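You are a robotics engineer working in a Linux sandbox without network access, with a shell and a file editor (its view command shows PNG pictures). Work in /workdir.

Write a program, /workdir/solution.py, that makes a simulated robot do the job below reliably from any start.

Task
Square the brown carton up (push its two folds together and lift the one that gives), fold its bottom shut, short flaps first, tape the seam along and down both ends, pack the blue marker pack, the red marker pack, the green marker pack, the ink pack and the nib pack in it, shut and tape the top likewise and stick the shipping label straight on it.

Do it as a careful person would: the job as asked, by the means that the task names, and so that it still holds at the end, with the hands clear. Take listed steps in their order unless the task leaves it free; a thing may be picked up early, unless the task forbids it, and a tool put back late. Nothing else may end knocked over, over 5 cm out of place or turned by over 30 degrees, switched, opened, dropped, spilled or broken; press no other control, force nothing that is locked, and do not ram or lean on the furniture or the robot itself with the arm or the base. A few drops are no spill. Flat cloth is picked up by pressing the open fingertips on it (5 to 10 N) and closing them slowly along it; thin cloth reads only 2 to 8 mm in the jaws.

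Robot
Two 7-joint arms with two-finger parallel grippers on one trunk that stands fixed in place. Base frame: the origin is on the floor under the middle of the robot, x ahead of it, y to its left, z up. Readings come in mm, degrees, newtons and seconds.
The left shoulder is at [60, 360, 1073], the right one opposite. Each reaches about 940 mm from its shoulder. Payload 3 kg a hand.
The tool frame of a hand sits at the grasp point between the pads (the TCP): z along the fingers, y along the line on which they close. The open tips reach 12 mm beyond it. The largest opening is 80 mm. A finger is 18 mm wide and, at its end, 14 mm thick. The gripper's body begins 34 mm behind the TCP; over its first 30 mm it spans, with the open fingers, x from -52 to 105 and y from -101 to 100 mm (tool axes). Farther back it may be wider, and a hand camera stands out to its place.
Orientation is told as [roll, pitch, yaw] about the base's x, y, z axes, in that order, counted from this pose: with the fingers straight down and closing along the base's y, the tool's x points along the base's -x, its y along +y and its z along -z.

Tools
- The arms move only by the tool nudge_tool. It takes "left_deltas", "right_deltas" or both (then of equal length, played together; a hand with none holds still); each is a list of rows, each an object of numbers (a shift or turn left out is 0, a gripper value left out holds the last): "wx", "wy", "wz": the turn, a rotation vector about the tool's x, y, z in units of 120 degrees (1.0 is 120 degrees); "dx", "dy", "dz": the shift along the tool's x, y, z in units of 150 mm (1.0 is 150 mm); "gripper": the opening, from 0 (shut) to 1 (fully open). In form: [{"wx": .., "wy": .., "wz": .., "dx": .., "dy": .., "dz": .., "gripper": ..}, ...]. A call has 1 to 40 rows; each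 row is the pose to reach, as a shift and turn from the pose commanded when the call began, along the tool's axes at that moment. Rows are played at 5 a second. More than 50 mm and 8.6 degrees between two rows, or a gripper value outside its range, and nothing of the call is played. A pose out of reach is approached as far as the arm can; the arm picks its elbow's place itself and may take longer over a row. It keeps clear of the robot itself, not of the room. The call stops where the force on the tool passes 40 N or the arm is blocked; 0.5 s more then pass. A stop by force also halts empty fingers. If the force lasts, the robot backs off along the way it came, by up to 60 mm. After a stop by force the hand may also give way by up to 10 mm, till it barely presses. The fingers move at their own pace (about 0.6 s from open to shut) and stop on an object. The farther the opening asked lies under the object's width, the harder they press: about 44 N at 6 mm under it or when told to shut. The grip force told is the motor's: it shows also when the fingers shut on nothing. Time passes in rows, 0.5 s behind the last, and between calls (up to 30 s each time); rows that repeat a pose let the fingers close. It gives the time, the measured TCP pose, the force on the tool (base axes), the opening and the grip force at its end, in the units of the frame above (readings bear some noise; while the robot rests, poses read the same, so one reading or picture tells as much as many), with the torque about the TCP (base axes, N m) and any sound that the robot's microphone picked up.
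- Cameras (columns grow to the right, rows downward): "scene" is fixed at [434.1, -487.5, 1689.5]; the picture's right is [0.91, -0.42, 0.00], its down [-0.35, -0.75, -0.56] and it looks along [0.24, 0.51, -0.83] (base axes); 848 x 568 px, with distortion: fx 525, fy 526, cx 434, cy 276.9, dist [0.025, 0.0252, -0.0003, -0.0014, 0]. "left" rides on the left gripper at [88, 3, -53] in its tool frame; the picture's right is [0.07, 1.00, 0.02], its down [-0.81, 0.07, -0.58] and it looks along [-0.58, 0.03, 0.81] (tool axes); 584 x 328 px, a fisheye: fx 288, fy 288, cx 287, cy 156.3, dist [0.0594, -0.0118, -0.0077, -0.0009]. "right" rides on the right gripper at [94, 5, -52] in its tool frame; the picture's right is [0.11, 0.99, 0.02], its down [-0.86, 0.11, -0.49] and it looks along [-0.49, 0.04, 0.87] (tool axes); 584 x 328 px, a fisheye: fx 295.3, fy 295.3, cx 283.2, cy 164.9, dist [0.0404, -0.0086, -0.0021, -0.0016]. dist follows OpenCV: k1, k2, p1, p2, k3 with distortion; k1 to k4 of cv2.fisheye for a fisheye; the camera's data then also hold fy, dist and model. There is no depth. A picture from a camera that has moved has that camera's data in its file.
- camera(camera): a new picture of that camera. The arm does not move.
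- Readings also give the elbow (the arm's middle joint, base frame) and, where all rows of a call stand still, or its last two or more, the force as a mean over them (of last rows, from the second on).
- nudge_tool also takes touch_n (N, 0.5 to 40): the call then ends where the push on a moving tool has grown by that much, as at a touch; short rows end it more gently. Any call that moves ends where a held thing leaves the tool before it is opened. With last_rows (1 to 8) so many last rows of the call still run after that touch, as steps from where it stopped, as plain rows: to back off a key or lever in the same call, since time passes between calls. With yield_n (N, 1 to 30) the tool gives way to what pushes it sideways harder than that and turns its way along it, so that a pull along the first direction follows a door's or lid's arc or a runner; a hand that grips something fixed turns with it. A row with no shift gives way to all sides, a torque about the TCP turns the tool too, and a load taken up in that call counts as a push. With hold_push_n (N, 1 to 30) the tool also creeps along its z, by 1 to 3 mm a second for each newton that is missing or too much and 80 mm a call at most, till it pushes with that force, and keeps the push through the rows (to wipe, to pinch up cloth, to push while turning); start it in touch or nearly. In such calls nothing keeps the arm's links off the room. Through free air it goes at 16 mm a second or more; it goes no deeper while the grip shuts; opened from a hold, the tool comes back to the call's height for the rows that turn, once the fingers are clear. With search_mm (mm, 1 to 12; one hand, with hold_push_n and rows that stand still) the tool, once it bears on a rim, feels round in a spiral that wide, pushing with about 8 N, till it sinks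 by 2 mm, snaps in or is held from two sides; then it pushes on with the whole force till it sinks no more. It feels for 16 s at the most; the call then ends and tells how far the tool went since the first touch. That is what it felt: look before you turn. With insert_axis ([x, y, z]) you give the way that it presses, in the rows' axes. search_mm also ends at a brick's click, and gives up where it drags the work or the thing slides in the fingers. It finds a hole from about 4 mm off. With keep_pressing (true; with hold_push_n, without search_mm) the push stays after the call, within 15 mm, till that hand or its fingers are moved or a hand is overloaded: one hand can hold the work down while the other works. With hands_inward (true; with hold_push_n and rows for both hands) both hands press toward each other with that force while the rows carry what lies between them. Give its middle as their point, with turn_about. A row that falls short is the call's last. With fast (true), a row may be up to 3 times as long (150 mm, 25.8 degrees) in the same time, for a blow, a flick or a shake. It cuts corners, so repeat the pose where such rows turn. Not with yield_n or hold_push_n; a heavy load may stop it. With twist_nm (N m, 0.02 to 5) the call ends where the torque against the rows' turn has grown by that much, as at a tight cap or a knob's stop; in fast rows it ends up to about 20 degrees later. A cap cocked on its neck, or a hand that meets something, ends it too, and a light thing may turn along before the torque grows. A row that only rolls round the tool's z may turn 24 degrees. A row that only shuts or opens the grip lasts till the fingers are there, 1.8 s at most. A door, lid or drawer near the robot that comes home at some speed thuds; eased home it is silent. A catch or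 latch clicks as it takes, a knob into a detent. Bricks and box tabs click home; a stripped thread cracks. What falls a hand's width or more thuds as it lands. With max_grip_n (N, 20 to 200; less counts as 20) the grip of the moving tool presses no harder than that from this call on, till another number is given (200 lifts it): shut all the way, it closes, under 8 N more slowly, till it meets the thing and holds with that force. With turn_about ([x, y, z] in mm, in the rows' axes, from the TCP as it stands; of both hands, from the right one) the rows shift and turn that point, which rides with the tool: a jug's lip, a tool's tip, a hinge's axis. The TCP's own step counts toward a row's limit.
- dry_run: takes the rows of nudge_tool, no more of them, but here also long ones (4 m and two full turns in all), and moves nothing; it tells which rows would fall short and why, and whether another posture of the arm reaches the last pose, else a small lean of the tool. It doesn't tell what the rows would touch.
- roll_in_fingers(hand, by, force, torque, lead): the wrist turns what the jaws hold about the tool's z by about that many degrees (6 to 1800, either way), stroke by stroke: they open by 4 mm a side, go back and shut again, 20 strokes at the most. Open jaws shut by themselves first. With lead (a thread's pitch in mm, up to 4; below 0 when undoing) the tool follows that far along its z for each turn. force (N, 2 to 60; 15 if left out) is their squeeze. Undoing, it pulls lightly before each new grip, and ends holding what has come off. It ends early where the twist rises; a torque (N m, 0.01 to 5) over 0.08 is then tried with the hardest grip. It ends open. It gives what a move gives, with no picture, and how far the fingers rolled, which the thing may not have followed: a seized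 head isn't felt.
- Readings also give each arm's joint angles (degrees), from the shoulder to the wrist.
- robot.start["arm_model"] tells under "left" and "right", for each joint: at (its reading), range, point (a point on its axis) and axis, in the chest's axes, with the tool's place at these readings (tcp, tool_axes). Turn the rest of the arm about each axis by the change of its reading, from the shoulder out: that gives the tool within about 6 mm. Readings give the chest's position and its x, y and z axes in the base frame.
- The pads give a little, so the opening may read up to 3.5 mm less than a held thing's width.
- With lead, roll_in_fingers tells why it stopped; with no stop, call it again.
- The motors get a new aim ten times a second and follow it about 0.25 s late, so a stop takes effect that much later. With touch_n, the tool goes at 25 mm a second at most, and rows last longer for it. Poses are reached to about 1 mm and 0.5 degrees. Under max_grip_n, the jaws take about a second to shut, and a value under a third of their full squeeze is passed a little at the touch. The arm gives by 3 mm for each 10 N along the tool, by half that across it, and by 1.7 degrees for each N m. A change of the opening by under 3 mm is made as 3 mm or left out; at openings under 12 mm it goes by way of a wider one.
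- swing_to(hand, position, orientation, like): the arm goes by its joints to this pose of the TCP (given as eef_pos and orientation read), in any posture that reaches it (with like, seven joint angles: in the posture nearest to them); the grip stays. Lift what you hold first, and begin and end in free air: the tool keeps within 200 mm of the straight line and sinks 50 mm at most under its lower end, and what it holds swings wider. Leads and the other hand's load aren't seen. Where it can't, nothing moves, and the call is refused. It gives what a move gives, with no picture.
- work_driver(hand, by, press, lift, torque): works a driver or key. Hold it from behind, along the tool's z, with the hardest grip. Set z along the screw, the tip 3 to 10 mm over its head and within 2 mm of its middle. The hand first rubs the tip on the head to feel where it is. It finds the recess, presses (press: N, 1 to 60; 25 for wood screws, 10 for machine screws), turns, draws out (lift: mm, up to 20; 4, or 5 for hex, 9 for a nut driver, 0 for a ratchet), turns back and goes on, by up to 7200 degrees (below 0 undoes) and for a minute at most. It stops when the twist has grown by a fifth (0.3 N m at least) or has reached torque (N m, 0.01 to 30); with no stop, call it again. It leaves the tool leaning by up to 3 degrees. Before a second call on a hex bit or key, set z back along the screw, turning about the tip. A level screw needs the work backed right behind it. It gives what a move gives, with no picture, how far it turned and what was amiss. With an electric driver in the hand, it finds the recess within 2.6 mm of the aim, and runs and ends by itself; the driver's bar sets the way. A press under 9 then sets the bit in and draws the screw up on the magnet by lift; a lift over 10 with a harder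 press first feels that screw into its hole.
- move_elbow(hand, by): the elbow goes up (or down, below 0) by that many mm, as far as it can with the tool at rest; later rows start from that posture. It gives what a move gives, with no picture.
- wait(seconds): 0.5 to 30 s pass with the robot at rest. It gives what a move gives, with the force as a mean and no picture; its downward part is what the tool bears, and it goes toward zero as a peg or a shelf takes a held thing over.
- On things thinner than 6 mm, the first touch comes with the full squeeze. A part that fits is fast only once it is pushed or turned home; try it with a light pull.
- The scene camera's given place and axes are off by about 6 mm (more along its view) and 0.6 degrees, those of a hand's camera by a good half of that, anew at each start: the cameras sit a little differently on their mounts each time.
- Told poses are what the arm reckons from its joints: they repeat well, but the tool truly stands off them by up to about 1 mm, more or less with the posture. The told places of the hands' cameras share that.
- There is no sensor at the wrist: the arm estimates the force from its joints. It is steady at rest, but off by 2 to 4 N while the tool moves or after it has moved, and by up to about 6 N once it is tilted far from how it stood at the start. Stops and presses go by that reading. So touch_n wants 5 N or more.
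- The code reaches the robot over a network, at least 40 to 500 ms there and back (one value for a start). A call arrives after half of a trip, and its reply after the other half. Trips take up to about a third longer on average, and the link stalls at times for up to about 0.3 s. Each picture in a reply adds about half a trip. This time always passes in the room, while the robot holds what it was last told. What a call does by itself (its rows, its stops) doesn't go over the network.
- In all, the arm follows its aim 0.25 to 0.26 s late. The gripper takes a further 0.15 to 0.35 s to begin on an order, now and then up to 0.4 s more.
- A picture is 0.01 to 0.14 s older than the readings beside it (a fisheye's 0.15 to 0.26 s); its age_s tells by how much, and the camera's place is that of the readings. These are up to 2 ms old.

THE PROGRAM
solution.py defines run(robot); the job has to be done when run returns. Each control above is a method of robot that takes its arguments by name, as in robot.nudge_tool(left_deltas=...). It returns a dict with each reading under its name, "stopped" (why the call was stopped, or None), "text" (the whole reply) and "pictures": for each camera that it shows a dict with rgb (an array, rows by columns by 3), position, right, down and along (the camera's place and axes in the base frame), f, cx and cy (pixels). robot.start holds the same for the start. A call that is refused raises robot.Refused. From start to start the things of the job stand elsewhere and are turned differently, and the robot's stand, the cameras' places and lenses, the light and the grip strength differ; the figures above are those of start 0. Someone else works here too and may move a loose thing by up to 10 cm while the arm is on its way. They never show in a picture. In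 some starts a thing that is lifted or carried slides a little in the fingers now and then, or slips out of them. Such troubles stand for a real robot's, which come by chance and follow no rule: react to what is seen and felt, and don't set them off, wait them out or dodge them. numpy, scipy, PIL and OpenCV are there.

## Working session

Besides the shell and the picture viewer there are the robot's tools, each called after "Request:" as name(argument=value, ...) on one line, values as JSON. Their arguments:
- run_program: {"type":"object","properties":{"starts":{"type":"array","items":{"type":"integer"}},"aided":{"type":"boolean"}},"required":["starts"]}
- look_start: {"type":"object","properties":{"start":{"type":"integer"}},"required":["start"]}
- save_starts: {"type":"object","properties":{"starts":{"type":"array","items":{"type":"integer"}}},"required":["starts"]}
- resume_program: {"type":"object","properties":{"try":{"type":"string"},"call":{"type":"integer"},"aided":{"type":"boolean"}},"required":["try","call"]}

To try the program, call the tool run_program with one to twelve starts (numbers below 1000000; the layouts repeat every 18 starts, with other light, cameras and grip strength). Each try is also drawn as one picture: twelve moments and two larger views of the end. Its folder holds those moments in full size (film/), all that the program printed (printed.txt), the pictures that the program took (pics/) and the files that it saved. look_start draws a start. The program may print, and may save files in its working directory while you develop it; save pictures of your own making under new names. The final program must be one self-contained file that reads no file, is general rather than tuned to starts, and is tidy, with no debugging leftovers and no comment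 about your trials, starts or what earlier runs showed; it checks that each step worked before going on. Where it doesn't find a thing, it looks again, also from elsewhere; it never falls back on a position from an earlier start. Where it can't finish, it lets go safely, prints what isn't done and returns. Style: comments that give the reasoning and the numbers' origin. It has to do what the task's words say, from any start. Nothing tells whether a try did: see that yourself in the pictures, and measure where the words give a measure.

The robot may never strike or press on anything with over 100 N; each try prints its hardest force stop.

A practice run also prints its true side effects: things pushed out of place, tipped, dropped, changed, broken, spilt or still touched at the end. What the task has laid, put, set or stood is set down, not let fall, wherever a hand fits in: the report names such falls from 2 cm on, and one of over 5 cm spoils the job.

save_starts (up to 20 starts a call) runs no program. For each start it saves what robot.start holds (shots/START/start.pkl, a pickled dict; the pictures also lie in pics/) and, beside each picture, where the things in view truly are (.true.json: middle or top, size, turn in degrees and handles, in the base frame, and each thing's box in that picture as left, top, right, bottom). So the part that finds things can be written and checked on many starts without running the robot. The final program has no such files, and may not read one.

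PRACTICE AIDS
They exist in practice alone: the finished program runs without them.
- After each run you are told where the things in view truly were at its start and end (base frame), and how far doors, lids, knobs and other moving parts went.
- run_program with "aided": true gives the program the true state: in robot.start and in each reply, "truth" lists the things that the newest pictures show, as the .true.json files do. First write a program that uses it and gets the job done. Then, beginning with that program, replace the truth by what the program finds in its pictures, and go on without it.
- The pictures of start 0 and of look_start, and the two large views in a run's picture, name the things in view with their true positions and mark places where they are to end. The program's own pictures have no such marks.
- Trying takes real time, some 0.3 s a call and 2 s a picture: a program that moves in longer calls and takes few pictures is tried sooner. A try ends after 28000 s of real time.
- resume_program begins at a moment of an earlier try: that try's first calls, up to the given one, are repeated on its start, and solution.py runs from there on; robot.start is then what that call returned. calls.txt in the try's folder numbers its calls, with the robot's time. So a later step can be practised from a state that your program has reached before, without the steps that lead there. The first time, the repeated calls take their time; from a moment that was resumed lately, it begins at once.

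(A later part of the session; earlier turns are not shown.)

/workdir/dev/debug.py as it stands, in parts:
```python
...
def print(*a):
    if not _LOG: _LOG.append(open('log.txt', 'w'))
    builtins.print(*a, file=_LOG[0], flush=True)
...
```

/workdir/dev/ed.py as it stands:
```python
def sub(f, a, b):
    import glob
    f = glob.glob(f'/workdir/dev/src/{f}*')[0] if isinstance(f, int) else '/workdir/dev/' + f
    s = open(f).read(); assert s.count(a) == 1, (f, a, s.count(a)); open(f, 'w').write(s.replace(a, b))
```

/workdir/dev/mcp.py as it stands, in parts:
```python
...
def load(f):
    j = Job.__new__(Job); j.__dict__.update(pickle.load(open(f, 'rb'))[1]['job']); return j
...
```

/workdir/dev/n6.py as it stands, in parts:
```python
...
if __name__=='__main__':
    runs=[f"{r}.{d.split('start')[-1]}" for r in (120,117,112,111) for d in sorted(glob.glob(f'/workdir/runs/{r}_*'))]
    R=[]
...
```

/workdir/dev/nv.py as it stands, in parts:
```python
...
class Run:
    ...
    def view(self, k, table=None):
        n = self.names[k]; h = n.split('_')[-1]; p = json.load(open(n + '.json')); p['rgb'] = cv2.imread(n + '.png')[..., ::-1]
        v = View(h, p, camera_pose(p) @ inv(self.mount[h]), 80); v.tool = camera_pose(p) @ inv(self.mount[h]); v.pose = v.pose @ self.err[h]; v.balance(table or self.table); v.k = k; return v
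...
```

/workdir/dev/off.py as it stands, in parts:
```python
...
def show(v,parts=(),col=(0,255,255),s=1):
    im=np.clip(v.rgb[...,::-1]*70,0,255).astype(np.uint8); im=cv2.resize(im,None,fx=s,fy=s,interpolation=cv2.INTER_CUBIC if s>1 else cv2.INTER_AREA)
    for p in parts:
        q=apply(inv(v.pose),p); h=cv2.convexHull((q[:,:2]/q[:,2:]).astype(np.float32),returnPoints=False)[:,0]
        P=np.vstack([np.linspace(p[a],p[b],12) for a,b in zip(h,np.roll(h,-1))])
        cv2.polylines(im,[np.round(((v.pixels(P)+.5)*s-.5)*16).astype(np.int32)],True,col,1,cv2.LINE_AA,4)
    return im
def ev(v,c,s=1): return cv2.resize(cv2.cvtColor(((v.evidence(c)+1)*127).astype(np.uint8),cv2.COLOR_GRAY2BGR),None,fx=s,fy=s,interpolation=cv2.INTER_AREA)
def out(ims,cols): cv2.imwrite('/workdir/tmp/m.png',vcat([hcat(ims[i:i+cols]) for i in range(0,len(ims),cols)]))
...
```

```bash
cd /workdir/dev; awk 'length>120{print FILENAME": "FNR}' src/*.py; sed -n '/    def locate/,/    def fallen_guns/p' src/50_job.py; sed -n '/    def size/,/    def find_packs/p' src/50_job.py; sed -n 335,640p src/50_job.py
```

```text
    def locate(self, views, name, around=None):
        """Finds a thing that lies on the table: anywhere on its side, or within 150 mm of a pose.
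        A match of 0.35 means that two thirds of its outline show its colour, 0.8 nine tenths."""
        colour, parts, *spans = self.looks(name)
        match, pose = self.best_match(views, colour, parts, *spans, around)
        if name == 'tape gun' and match < 0.8:
            match, pose = max(self.fallen_guns(views), key=lambda found: found[0])
        if 'marker' in name and match < 0.8 and not self.in_box(pose):  # after a fall it may stand on its edge
            rest = edgewise(self.size(name))
            better, level = self.best_match(views, colour, placed(rest, parts), *spans, around)
            if better > match + 0.15:
                match, pose = better, level @ rest
        if match < 0.35:
            raise Setback(f'the {name} is not to be seen')
        return pose

    def fallen_guns(self, views):
    def size(self, name):
        return np.array(PACKS[name][1]) * self.scale

    def hindrances(self, *but):
        """What a hand at the packs has to keep off: the other things and the open carton."""
        return self.obstacles(*but) + [(self.box, brick(2 * HALF_L + 10, 2 * HALF_W, self.tallest)),
                                       (self.box, brick(2 * HALF_L, 2 * (HALF_W + FLAP), 145))]

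    def as_it_lies(self, name):
        """The level frame under a pack's middle, and the pack's length, width and height in that frame."""
        pose, size = self.where[name], self.size(name)
        return (pose @ inv(edgewise(size)), size[[0, 2, 1]]) if on_edge(pose) else (pose, size)

    def best_grip(self, name, shifting=False, without=None, goal=None):
        """The hold with the most room, as (room in mm, pose, opening). Room is the least of: the play
        of the open jaws, the distance from other things, and what is left of reach and wrist turn.
        It can also be asked for as it would be without a neighbour, or with the pack flat at a goal."""
        (pack, size), options = self.as_it_lies(name) if goal is None else (goal, self.size(name)), []
        hindrances = self.hindrances(name, without) + [(at(z=-52) @ pack, brick(999, 999, 50))]  # the last is the table
        outward = bearing(place(pack) - SHOULDER['left'])
        for end in (pack, pack @ rz(180)):
            wrist = 160 - abs(wrap(yaw(end) - outward - ELBOW_UP[6]))
            grips = shifting_grips(size, outward + 180 - yaw(end)) if shifting else packing_poses(name, self.scale)[:1]
            for grip, play in itertools.product(grips, (6, 4, 3, 2, 1)):
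                roll = np.arcsin(abs(grip[2, 1]))  # rolled jaws see the pack wider
                pose, gap = end @ grip, (size[1] + 24 * np.sin(roll)) / np.cos(roll) + 2 * play
                points = np.vstack([hand_points(pose, gap), wrist_points('left', pose)])
                room = min(play, clearance(points, hindrances), spare_reach('left', pose) - 4, wrist)
                options.append((room + wrist / 400, pose, gap))
        return max(options, key=lambda option: option[0])

    def best_rake(self, name, without=None):
        """The same for drawing in a pack that lies farther than the 800 mm which the upright hand
        reaches. Its room counts as 1.5 mm at most, so that any good hold is preferred."""
        (pack, size), hindrances, options = self.as_it_lies(name), self.hindrances(name, without), []
        outward = (place(pack) - SHOULDER['left'])[:2]
        for tips, gap in raking_tips(size, bearing(outward) - yaw(pack)):
            room = min(clearance(hand_points(pack @ tips, gap), hindrances), spare_reach('left', pack @ tips)) - 4
            options.append((min(room, 1.5, norm(outward) - 800), pack @ tips, gap))
        return max(options, key=lambda option: option[0])

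    def find_packs(self):
        arms.move({'left': self.box @ at(0, 130, 170) @ inv(self.box) @ arms.aim['left']})
        lift([(angle, 0, np.interp(angle, (100, 120), (11, 7))) for angle in range(93, 134, 8)], ['right'])
        lift([(angle, -4, -6) for angle in range(125, 60, -10)], ['right'])
        arms.move({'right': at(0, -10, 120) @ arms.aim['right']})
        self.box = self.box @ at(0, -50, self.table - place(self.box)[2])
        self.tallest = 2 * HALF_W + CARD
        self.find_tube()

    def find_tube(self):
        """Measures where the lying carton is, and tells how steeply its walls stand."""
        def shape(x, y, heading, angle):
            return [apply(slid(self.box, x, y, heading), lying_tube(angle))]

        (x, y, heading, angle), match = fit(self.watch(70), 'brown', shape,
                                            np.array([0, 0, 0, 75.0]), np.array([15, 15, 5, 10]))
        if match < 0.75 or not 60 < angle < 110:
            raise Setback('the carton does not lie open')
        self.box = slid(self.box, x, y, heading)
        return angle

    # -- standing up

    def station(self, heading, needs, keep_free=()):
        """The carton's best place: on the table, clear of the things, and with each needed
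        (hand, pose on the carton) within reach. The tightest of these margins counts the most."""
        rim, obstacles = surface(brick(2 * HALF_L, 2 * HALF_W, 20)), self.obstacles()
        hands = np.vstack([hand_points(pose, 30) for _, pose in needs])

        def merit(box):
            margins = [clearance(apply(box, rim), obstacles + list(keep_free)) - 10,
                       self.on_table(apply(box, rim * (0.88, 1, 1))) + 5,  # an end may overhang a little
                       clearance(apply(box, hands), obstacles)]
            margins += [min(spare_reach(hand, box @ pose) / 2, 2 * spare_twist(hand, box @ pose))
                        for hand, pose in needs]
            return -sum(np.exp(-margin / 12) for margin in margins)

        spots = block(range(590, 701, 10), range(-140, 161, 10), (self.table,))  # where both arms can work
        return max((at(*spot) @ rz(heading) for spot in spots), key=merit)

    def folding_station(self):
        needs = [(hand, short_flap_stroke(self.hinge, -side)[-1]) for hand, side in SIDE.items()]
        needs += [('right', top_pinch(self.hinge, 0)), ('left', side_pinch(self.hinge, 1, 70, 50))]
        if self.hinge == HINGE_TOP:
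            needs += [('left', packing_poses(name, self.scale)[2]) for name in PACKS]
        return self.station(ACROSS, needs)

    def stand_up(self):
        """The right hand takes the upper bottom flap and stands the carton on its open top."""
        angle = self.find_tube()
        self.hinge = HINGE_BOTTOM
        self.stand(self.box @ lying_pinch(angle), top_pinch(self.hinge, 0))
        self.box = self.box @ at(-HALF_W * cos(angle))  # still skewed, its middle lies beside that of the held wall

    def stand(self, flap, hold):
        """Takes the lying carton by the flap on top, lets it swing down and stands it across the table."""
        self.travel({'left': (REST['left'], 80), 'right': (flap @ at(z=-70), 50)})
        self.pinch('right', flap)
        goal = self.folding_station()
        # The hand rises as it turns down, so that the carton's lowest edge stays off the table.
        way = [at(z=rise) @ flap @ rx(-turn) for turn, rise in ((0, 15), (30, 120), (60, 170), (90, 170))]
        self.arms.move({'right': way + [at(z=85) @ goal @ hold]}, step=20, turn=6, settle=2)
        self.arms.move({'right': goal @ hold}, step=10, settle=2)
        self.let_go('right')
        self.box, self.tallest, self.longs, self.shorts = goal, self.hinge + FLAP, (0, 0), (0, 0)

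    # -- flaps

    def find_box(self):
        """Measures where the carton is, and how its long flaps stand. Returns the pictures."""
        def shape(x, y, heading, *longs):
            return placed(slid(self.box, x, y, heading), standing_box(self.hinge, longs, self.shorts))

        for step in (8, 20, 30):
            guess, spread = np.array([0.0, 0, 0, *self.longs]), np.array([step, step, step / 2, 8, 8])
            views = self.watch(self.hinge)
            (x, y, heading, *longs), match = fit(views, 'brown', shape, guess, spread)
            self.box = slid(self.box, x, y, heading)
            if match > 0.4 and np.hypot(x, y) < 30:  # packs inside take up to half of the match
                self.longs = longs
                return views
        raise Setback('the carton does not stand as it should')

    def fold_shorts(self):
        """Both short flaps at once: the two pushes cancel, where one alone would slide or shear the
        carton. Going in between the long flaps, the short ones draw it fully square."""
        if self.hinge == HINGE_TOP:
            self.find_box()
        strokes = {hand: [self.box @ pose for pose in short_flap_stroke(self.hinge, -side)]
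                   for hand, side in SIDE.items()}
        self.travel({hand: (stroke[0], 0) for hand, stroke in strokes.items()})
        self.arms.move({hand: stroke[1] for hand, stroke in strokes.items()}, step=20)
        self.arms.move({hand: stroke[2:] for hand, stroke in strokes.items()}, step=7, turn=4, settle=2)
        lags = [norm(self.arms.lag(hand)) for hand in strokes]  # a free flap holds its hand off by 2 to 4 mm
        self.arms.move({hand: at(z=110) @ stroke[-1] for hand, stroke in strokes.items()}, step=20)
        if min(lags) < 1.2 or max(lags) > 7:
            self.find_box()
            raise Setback('a short flap was missed or has jammed')
        self.shorts = (55, 55)

    def hold_shorts_down(self):
        """A finger that misses its flap is wedged aside by the flap's tip, which tells where to try next."""
        shift = -8 if self.hinge == HINGE_BOTTOM else 0  # the empty tube gives way by that much
        for _ in range(3):
            way = [self.box @ at(shift) @ hold_shorts(self.hinge, *stage) for stage in HOLD_SHORTS]
            self.arms.move({'right': way}, step=7, settle=2)
            aside = self.arms.lag('right') @ self.box[:3, 0]
            if abs(aside) < 1.8:  # a free hand is within 1 mm of its aim
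                return
            self.arms.move({'right': self.box @ hold_shorts(self.hinge, up=70)}, step=15)
            shift -= 4 * np.sign(aside)
        raise Setback('the hand did not get on both short flaps')

    def fold_longs(self):
        """The short flaps have sprung half open and would block the long ones, so the open right
        hand holds both down until the first long flap covers them."""
        self.find_box()
        arms, box, hinge, (front, back) = self.arms, self.box, self.hinge, self.longs

        def roll(side, start, end):
            angles = np.linspace(start, end, 2 + int(abs(end - start) / 5))
            arms.move({'left': [box @ side_pinch(hinge, side, angle) for angle in angles]}, settle=1)

        def crease(side):
            """The finger under the flap is in the way of the last 20 degrees, so the right hand takes over.
            A flap that has been bent outward springs back farther and is pressed right down."""
            def tips(angle, up=0):
                return at(z=up) @ box @ press_long(hinge, side, angle)

            arms.move({'right': [tips(60, 55), tips(56)]}, step=15)
            self.let_go('left', 14)
            arms.move({'right': [tips(70), tips(94 if hinge == HINGE_TOP else 87)]}, step=5, settle=2)
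            arms.move({'right': [tips(55), tips(45, 70)]}, step=12)

        back = max(back, -45)  # the wrist rolls no farther out; the jaws draw a flap up that lies lower
        self.travel({'left': (box @ side_pinch(hinge, 1, back, 50), 36 - back / 2),
                     'right': (box @ hold_shorts(hinge, 25, 72, 120), 80)})
        if self.shorts != COVERED:
            self.pinch('left', box @ side_pinch(hinge, 1, back))
            self.hold_shorts_down()
            roll(1, back, 60)
            arms.move({'right': box @ hold_shorts(hinge, up=90)}, step=20)
            crease(1)
            self.longs, self.shorts = (front, CREASED), COVERED
        arms.move({'left': (box @ side_pinch(hinge, -1, front, 50), 36)})
        self.pinch('left', box @ side_pinch(hinge, -1, front))
        roll(-1, front, 60)
        crease(-1)
        arms.move({'left': box @ side_pinch(hinge, -1, 20, 70)})  # off the last joint's stop
        self.longs = (CREASED, CREASED)
        self.find_box()
        if min(self.longs) < 15:
            raise Setback('a long flap has sprung right open')

    def turn_box(self):
        """The right hand takes the back flap and slides the carton round for taping."""
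        self.find_box()
        hold = top_pinch(self.hinge, min(self.longs[1], 36))  # leaning more, the palm would meet the front wall
        needs = [('right', roller(HALF_L + 40, self.hinge - 55, 0)),
                 ('right', roller(-HALF_L - 40, self.hinge - 40, -50)), ('left', hold_top(self.hinge))]
        guns = self.gun_place(self.obstacles('tape gun'), gun_rise), self.where['tape gun']
        goal = self.station(ALONG, needs, [(gun, GUN_ROOM) for gun in guns])
        self.travel({'left': (REST['left'], 80), 'right': (self.box @ hold @ at(z=-55), 36)})
        self.pinch('right', self.box @ hold)
        way = [at(z=2) @ blend(self.box, goal, share) @ hold for share in np.linspace(0, 1, 16)]
        self.arms.move({'right': way + [goal @ hold]}, step=10, settle=1)
        self.let_go('right')
        self.box = goal

    # -- taping

    def gun_place(self, obstacles, way, enough=6):
        """Where the gun lies, if the hand has room to take it up that way there; else the nearest such place."""
        start, body = self.where['tape gun'], np.vstack([surface(part) for part in GUN])

        def room(gun):
            poses = way(gun)
            swept = [apply(pose @ inv(poses[0]) @ gun, body) for pose in poses[::3]]
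            swept += [hand_points(pose, 56) for pose in poses[::2]]
            between = [apply(blend(start, gun, share), body) for share in (0.3, 0.6)]
            reach = min(spare_reach('right', poses[end]) for end in (0, -1))
            return min(clearance(np.vstack(swept), obstacles), clearance(np.vstack(between), obstacles) + 5,
                       self.on_table(apply(gun, GUN[0])) - 60, reach - 5)

        def merit(gun):  # enough room, and no longer a way than needed
            return min(room(gun), 16) - 0.02 * norm(place(gun - start)) - 0.03 * abs(yaw(inv(start) @ gun))

        if room(start) > enough:
            return start
        shifts = block(range(-280, 61, 20), range(-120, 121, 15), range(-20, 21, 10))
        return max((slid(start, *shift) for shift in shifts), key=merit)

    def around_gun(self):
        return self.obstacles('tape gun') + [(self.box, brick(2 * HALF_L, 2 * HALF_W + 10, self.tallest))]

    def grip_gun(self, grip):
        """The handle is 24 mm wide; on edge, the gun is taken by its roll, which is 50 mm wide."""
        opening = 80 if on_edge(self.where['tape gun']) else 56
        self.travel({'right': (drawn_in('right', at(z=80) @ grip), opening)})  # from the feeder's height on, slowly
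        self.arms.move({'right': grip}, step=10, settle=1)
        if not 16 < self.arms.grip('right', 0) < opening - 16:
            self.let_go('right', opening)
            raise Setback('the fingers missed the tape gun')
        if self.gun_home is None:
            self.gun_home = self.where['tape gun']

    def slide_gun(self, goal):
        """By the handle, in the very fingertips, which keeps the palm higher than the label's feeder.
        Where a fallen gun's handle is not to be had, the hand presses on its roll or its nose instead,
        or takes one that stands on edge by its nose, a wedge that points 21 degrees aside."""
        def way(spot, higher, turn=0):
            return [gun_hold(gun @ spot, (0, 0, 29), higher, heading + turn) for gun in (start, goal)]

        def room(ends):
            return min(min(spare_reach('right', pose), clearance(hand_points(pose, 56), obstacles), 2) for pose in ends)

        start, obstacles = self.where['tape gun'], self.around_gun()
        heading = wrap(yaw(start) - 45, 180) + 45 - yaw(start)  # of two ways round, the better for the last joint
        ways = [way(at(along, -17), 0 if on_edge(start) else 18) for along in (-68, -130)]
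        if on_edge(start):
            ways.append(way(at(144, -51) @ rz(-21), 0))
        grip, end = max(ways, key=room)
        if self.gun_home is None or on_edge(start) or room((grip, end)) > 0:
            self.grip_gun(grip)
            self.arms.move({'right': end}, step=8, turn=3, settle=1)
            self.let_go('right', self.arms.gap('right') + 30)
        else:
            spots = at(30, -5), at(105, -34) @ rz(-21)
            tips, _ = max((way(spot, 39, turn) for spot in spots for turn in (90, -90)), key=room)
            self.travel({'right': (at(z=60) @ tips, 56)})
            self.drag('right', tips, goal @ inv(start))
        self.where['tape gun'] = goal

    def find_gun(self):
        self.find(['tape gun'], 'right', 400)
        return self.where['tape gun']

    def clear_gun(self, way):
        """Gets the gun to where it can be taken up."""
        for enough in (6, 3, 0, 0):
            goal = self.gun_place(self.around_gun(), way, enough)
            if goal is self.where['tape gun']:
                return goal
            self.slide_gun(goal)
            self.find_gun()
        raise Setback('there is no room to take the tape gun up')

    def turn_gun(self):
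        """Hangs a fallen gun from the fingers and lays it down nose outward. An overturned one hangs
        nose inward and is swung through under the hand."""
        gun = self.clear_gun(hanging_way)
        goal, overturned = self.gun_home @ at(-80), gun[2, 2] < 0
        turn = wrap(yaw(goal) + 180 * overturned - yaw(gun) + 20) - 20
        heading = 180 * (turn > 100)  # keeps the last joint within its range
        up, down = hanging_way(gun, heading), hanging_way(goal, heading + 180 * overturned)[::-1]
        self.grip_gun(up[0])
        self.arms.move({'right': up}, step=15)
        shift = place(down[0] - up[-1])[:2]
        self.carry_gun(*(at(z=110) @ slid(up[-1], *shift * share, turn * share) for share in np.linspace(0, 1, 5)))
        leans = np.array((55, 55, 50, 40, 30, 20, 10, 0)) * overturned
        down = [at(*place(pose)) @ turned(-lean * goal[:3, 1]) @ at(*-place(pose)) @ pose
                for pose, lean in zip(down, leans)]
        self.carry_gun(at(z=30) @ down[0])
        self.arms.move({'right': down + [self.gun_home @ inv(goal) @ down[-1]]}, step=12, settle=1)
        self.let_go('right', 56)

    def tip_gun(self):
        """A gun that has landed on edge is taken by its roll, where it balances, and set down leaning
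        past its tipping point (22 degrees), so that it lies down on its proper side."""
        grip = gun_hold(self.clear_gun(lambda gun: [gun_hold(gun, AXLE, 34)]), AXLE, 34)
        leaning = drawn_in('right', self.gun_home @ at(40, 52) @ rx(30) @ at(0, 29, place(grip)[2] - self.table) @ DOWN)
        self.grip_gun(grip)
        self.travel({'right': (at(z=60) @ leaning, None)}, hang=90)
        self.arms.move({'right': leaning}, step=6, settle=1)
        self.let_go('right', 80)

    def fetch_gun(self):
        """Finds the gun, and sees to it that it lies on its proper side with the handle toward the robot."""
        for _ in range(4):
            gun = self.find_gun()
            if self.gun_home is None or gun[2, 2] > 0.5 and abs(yaw(gun)) < 65:
                return
            if on_edge(gun):
                self.tip_gun()
            else:
                self.turn_gun()
            self.where['tape gun'] = self.gun_home
        raise Setback('the tape gun does not lie as it should')

    def take_gun(self):
        self.find_box()
        self.fetch_gun()
        gun = self.clear_gun(gun_rise)
        self.grip_gun(gun @ GUN_GRIP)
        self.gun_slip = 0.0
        self.arms.move({'right': gun_rise(gun)}, step=30, settle=1)

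    def carry_gun(self, *stops):
        """Through free air. Half way through a turn the wrist is farther out than at either end."""
        legs = itertools.pairwise((self.arms.aim['right'], *stops))
        way = [drawn_in('right', blend(*leg, share)) for leg in legs for share in (0.25, 0.5, 0.75, 1)]
        self.arms.move({'right': way}, step=30, turn=7)

    def see_slip(self):
        """The handle runs back out of the hand's own picture. If its end shows, the gun has slid that far.
        The camera looks at the end from behind, so the outline is that of the handle's far face."""
        if not self.arms.holds('right'):
```

```bash
cd /workdir/dev; python3 build.py; sed -i 's/for r in (120,117,112,111)/for r in (130,122)/' n6.py; timeout 570 python3 n6.py > /dev/null 2>/tmp/n6.err; tail -3 /tmp/n6.err; python3 - <<'E'
import pickle, numpy as np
R=pickle.load(open('/workdir/tmp/n6.pkl','rb')); print(len({r[0] for r in R}))
for tag in ('survey','twice','confirm','in'):
    X=sorted((round(float(r[5][0]),2),r[0],r[2]) for r in R if r[1]==tag and r[3]=='nib pack'); print(tag,len(X),X[:7],X[len(X)//2][0])
    X=sorted(((r[6][0],r[0],r[2]) for r in R if r[1]==tag and r[3]=='nib pack'),reverse=True); print('  rivals',X[:3])
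X=sorted((round(float(r[5][0]),2),r[0],r[1]) for r in R if r[3]=='label'); print(X[:5])
E
```

```text
24
survey 24 [(1.7, '130.260', 5), (1.73, '122.248', 5), (1.73, '130.259', 5), (1.74, '122.242', 5), (1.74, '130.254', 5), (1.74, '130.258', 5), (1.74, '130.261', 5)] 1.76
  rivals [(1.02, '122.249', 4), (0.99, '122.247', 5), (0.98, '122.253', 4)]
twice 194 [(1.02, '130.255', 538), (1.44, '122.243', 535), (1.61, '122.250', 315), (1.68, '130.265', 562), (1.68, '130.265', 610), (1.69, '130.260', 301), (1.69, '130.265', 586)] 1.78
  rivals [(1.63, '130.260', 421), (1.58, '130.260', 402), (1.58, '130.260', 369)]
confirm 45 [(1.47, '130.262', 521), (1.58, '122.243', 496), (1.63, '122.243', 566), (1.66, '122.251', 520), (1.67, '130.259', 575), (1.68, '122.245', 514), (1.69, '122.243', 514)] 1.73
  rivals [(1.31, '122.243', 514), (1.24, '122.248', 497), (1.22, '130.261', 510)]
in 21 [(1.25, '130.255', 544), (1.63, '130.259', 592), (1.69, '122.249', 527), (1.79, '122.252', 551), (1.8, '122.242', 520), (1.82, '122.245', 531), (1.83, '122.243', 582)] 1.84
  rivals [(1.47, '122.249', 527), (1.42, '122.252', 551), (1.39, '122.242', 520)]
[(1.68, '122.244', 'survey'), (1.71, '122.243', 'survey'), (1.71, '130.258', 'survey'), (1.72, '122.250', 'survey'), (1.73, '130.256', 'survey')]
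```

```bash
cd /workdir/dev; python3 - <<'E'
from nv import *
R=pickle.load(open('/workdir/tmp/n6.pkl','rb'))
X=sorted(((round(float(r[5][0]-r[6][0]),2),r[0],r[1],r[2],round(float(r[5][0]),2),int(r[5][1]),int(r[5][2]),r[6]) for r in R if r[3]=='nib pack' and r[6][0]>1.25))
print(len(X))
for x in X[:22]: print(x)
ims=[]
for run,k in (('130.260',421),('122.249',527),('122.243',514)):
    r=Run(run); ks=sorted(r.names); i=ks.index(k)
    for kk in ks[i:i+(2 if k==421 else 1)]:
        v=r.view(kk); ims+=[show(v),ev(v,'white')]
out(ims,2)
E
```

```text
73
(0.11, '122.243', 'twice', 535, 1.44, 775, 132, (1.33, 1096, 303))
(0.12, '130.260', 'twice', 421, 1.75, 880, 367, (1.63, 1096, 379))
(0.18, '130.260', 'twice', 369, 1.76, 880, 367, (1.58, 1090, 382))
(0.19, '130.260', 'twice', 402, 1.77, 880, 367, (1.58, 1099, 379))
(0.22, '122.249', 'in', 527, 1.69, 570, -136, (1.47, 501, 49))
(0.22, '122.252', 'twice', 420, 1.79, 850, 364, (1.57, 994, 304))
(0.23, '122.252', 'twice', 384, 1.79, 850, 364, (1.56, 997, 301))
(0.24, '122.252', 'twice', 412, 1.78, 850, 364, (1.54, 997, 301))
(0.24, '122.252', 'twice', 455, 1.77, 850, 364, (1.53, 1012, 298))
(0.25, '130.259', 'in', 592, 1.63, 600, -11, (1.38, 507, 159))
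(0.26, '130.259', 'twice', 517, 1.76, 838, 429, (1.5, 529, 282))
(0.28, '130.265', 'twice', 610, 1.68, 775, 349, (1.4, 529, 256))
(0.29, '122.249', 'twice', 446, 1.79, 871, 118, (1.5, 982, 64))
(0.29, '122.252', 'twice', 349, 1.79, 850, 364, (1.5, 994, 304))
(0.31, '122.247', 'twice', 471, 1.77, 844, 387, (1.46, 529, 255))
(0.31, '130.257', 'twice', 463, 1.78, 919, 399, (1.47, 1039, 213))
(0.34, '122.242', 'twice', 445, 1.77, 883, 368, (1.43, 1096, 383))
(0.35, '122.243', 'twice', 489, 1.79, 919, 357, (1.44, 1102, 303))
(0.35, '122.244', 'twice', 464, 1.83, 901, 446, (1.48, 1114, 221))
(0.35, '122.252', 'twice', 526, 1.78, 850, 364, (1.43, 496, 274))
(0.35, '130.254', 'twice', 555, 1.76, 886, 315, (1.41, 532, 228))
(0.36, '130.256', 'twice', 500, 1.78, 880, 191, (1.42, 991, 122))
```

View /workdir/tmp/m.png

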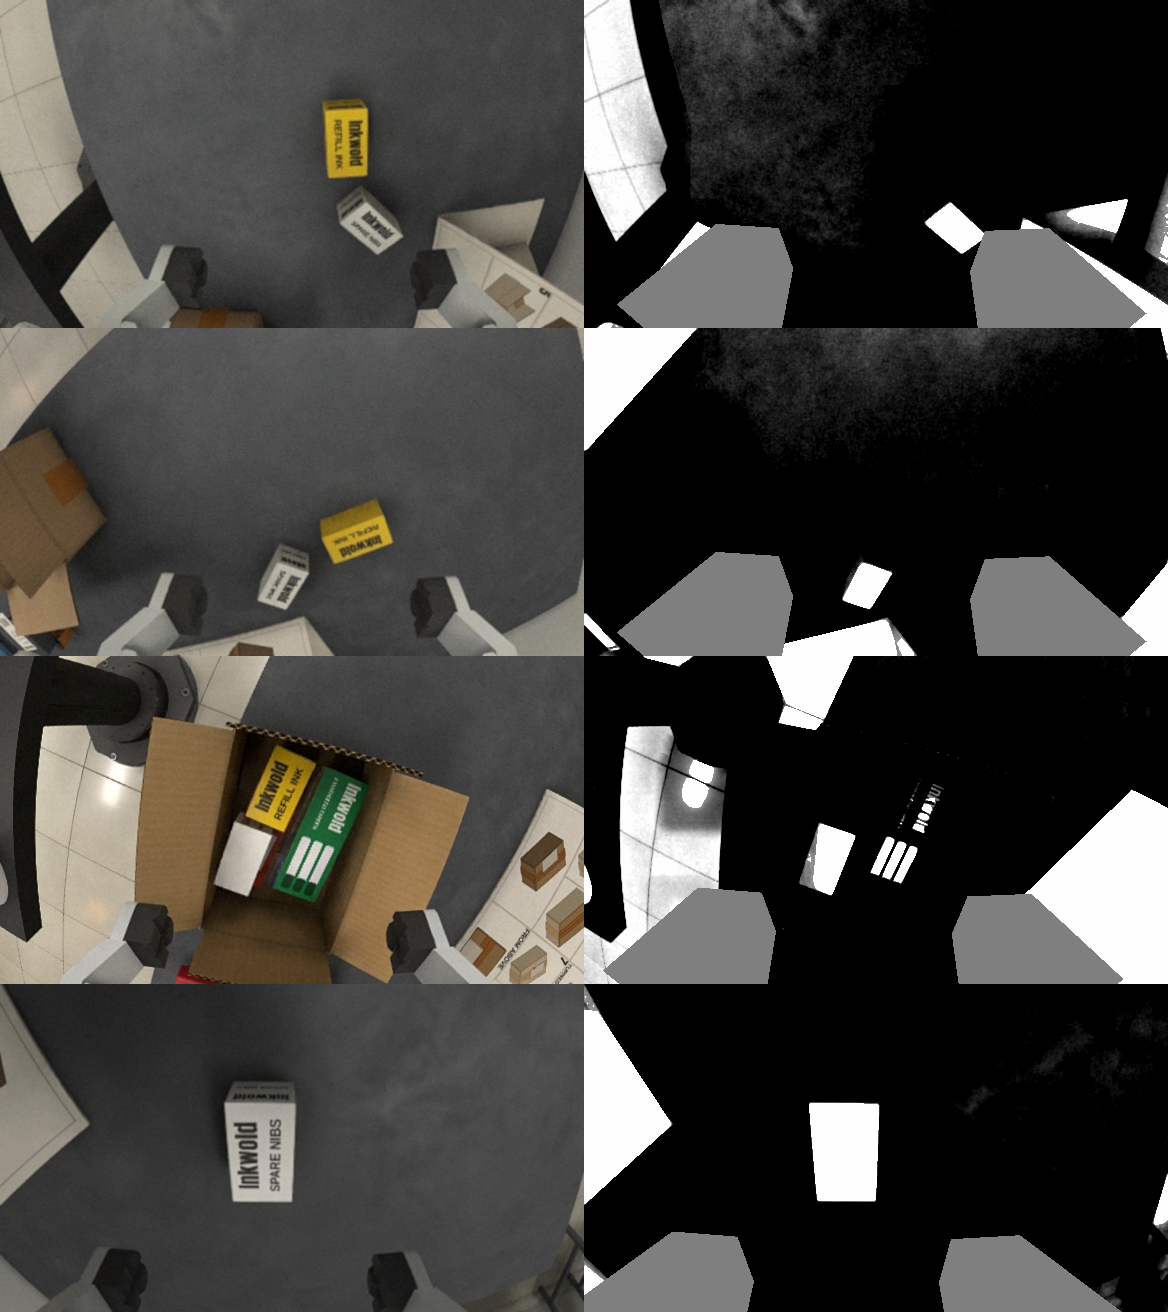

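```bash
cd /workdir/dev; python3 - <<'E'
from ed import sub
sub(50, "        xs = (430, 1130)\n", "        xs = (430, 1030)  # from before the table to beyond the arms' reach\n")
sub(50, "            if better > match + 0.15:\n", "            if better > match + 0.15:  # a mere tie could come from a pack that is partly hidden\n")
E
python3 build.py; python3 smoke.py | tail -3; python3 build.py final; cp ../solution.py final_run138.py; rm -rf src_138; cp -r src src_138; python3 -m pyflakes ../solution.py 2>&1 | head; awk 'length>120' ../solution.py; wc -l ../solution.py
```

```text
== end call=641 t=0 real=18
python3.13: No module named pyflakes
1789 ../solution.py
```

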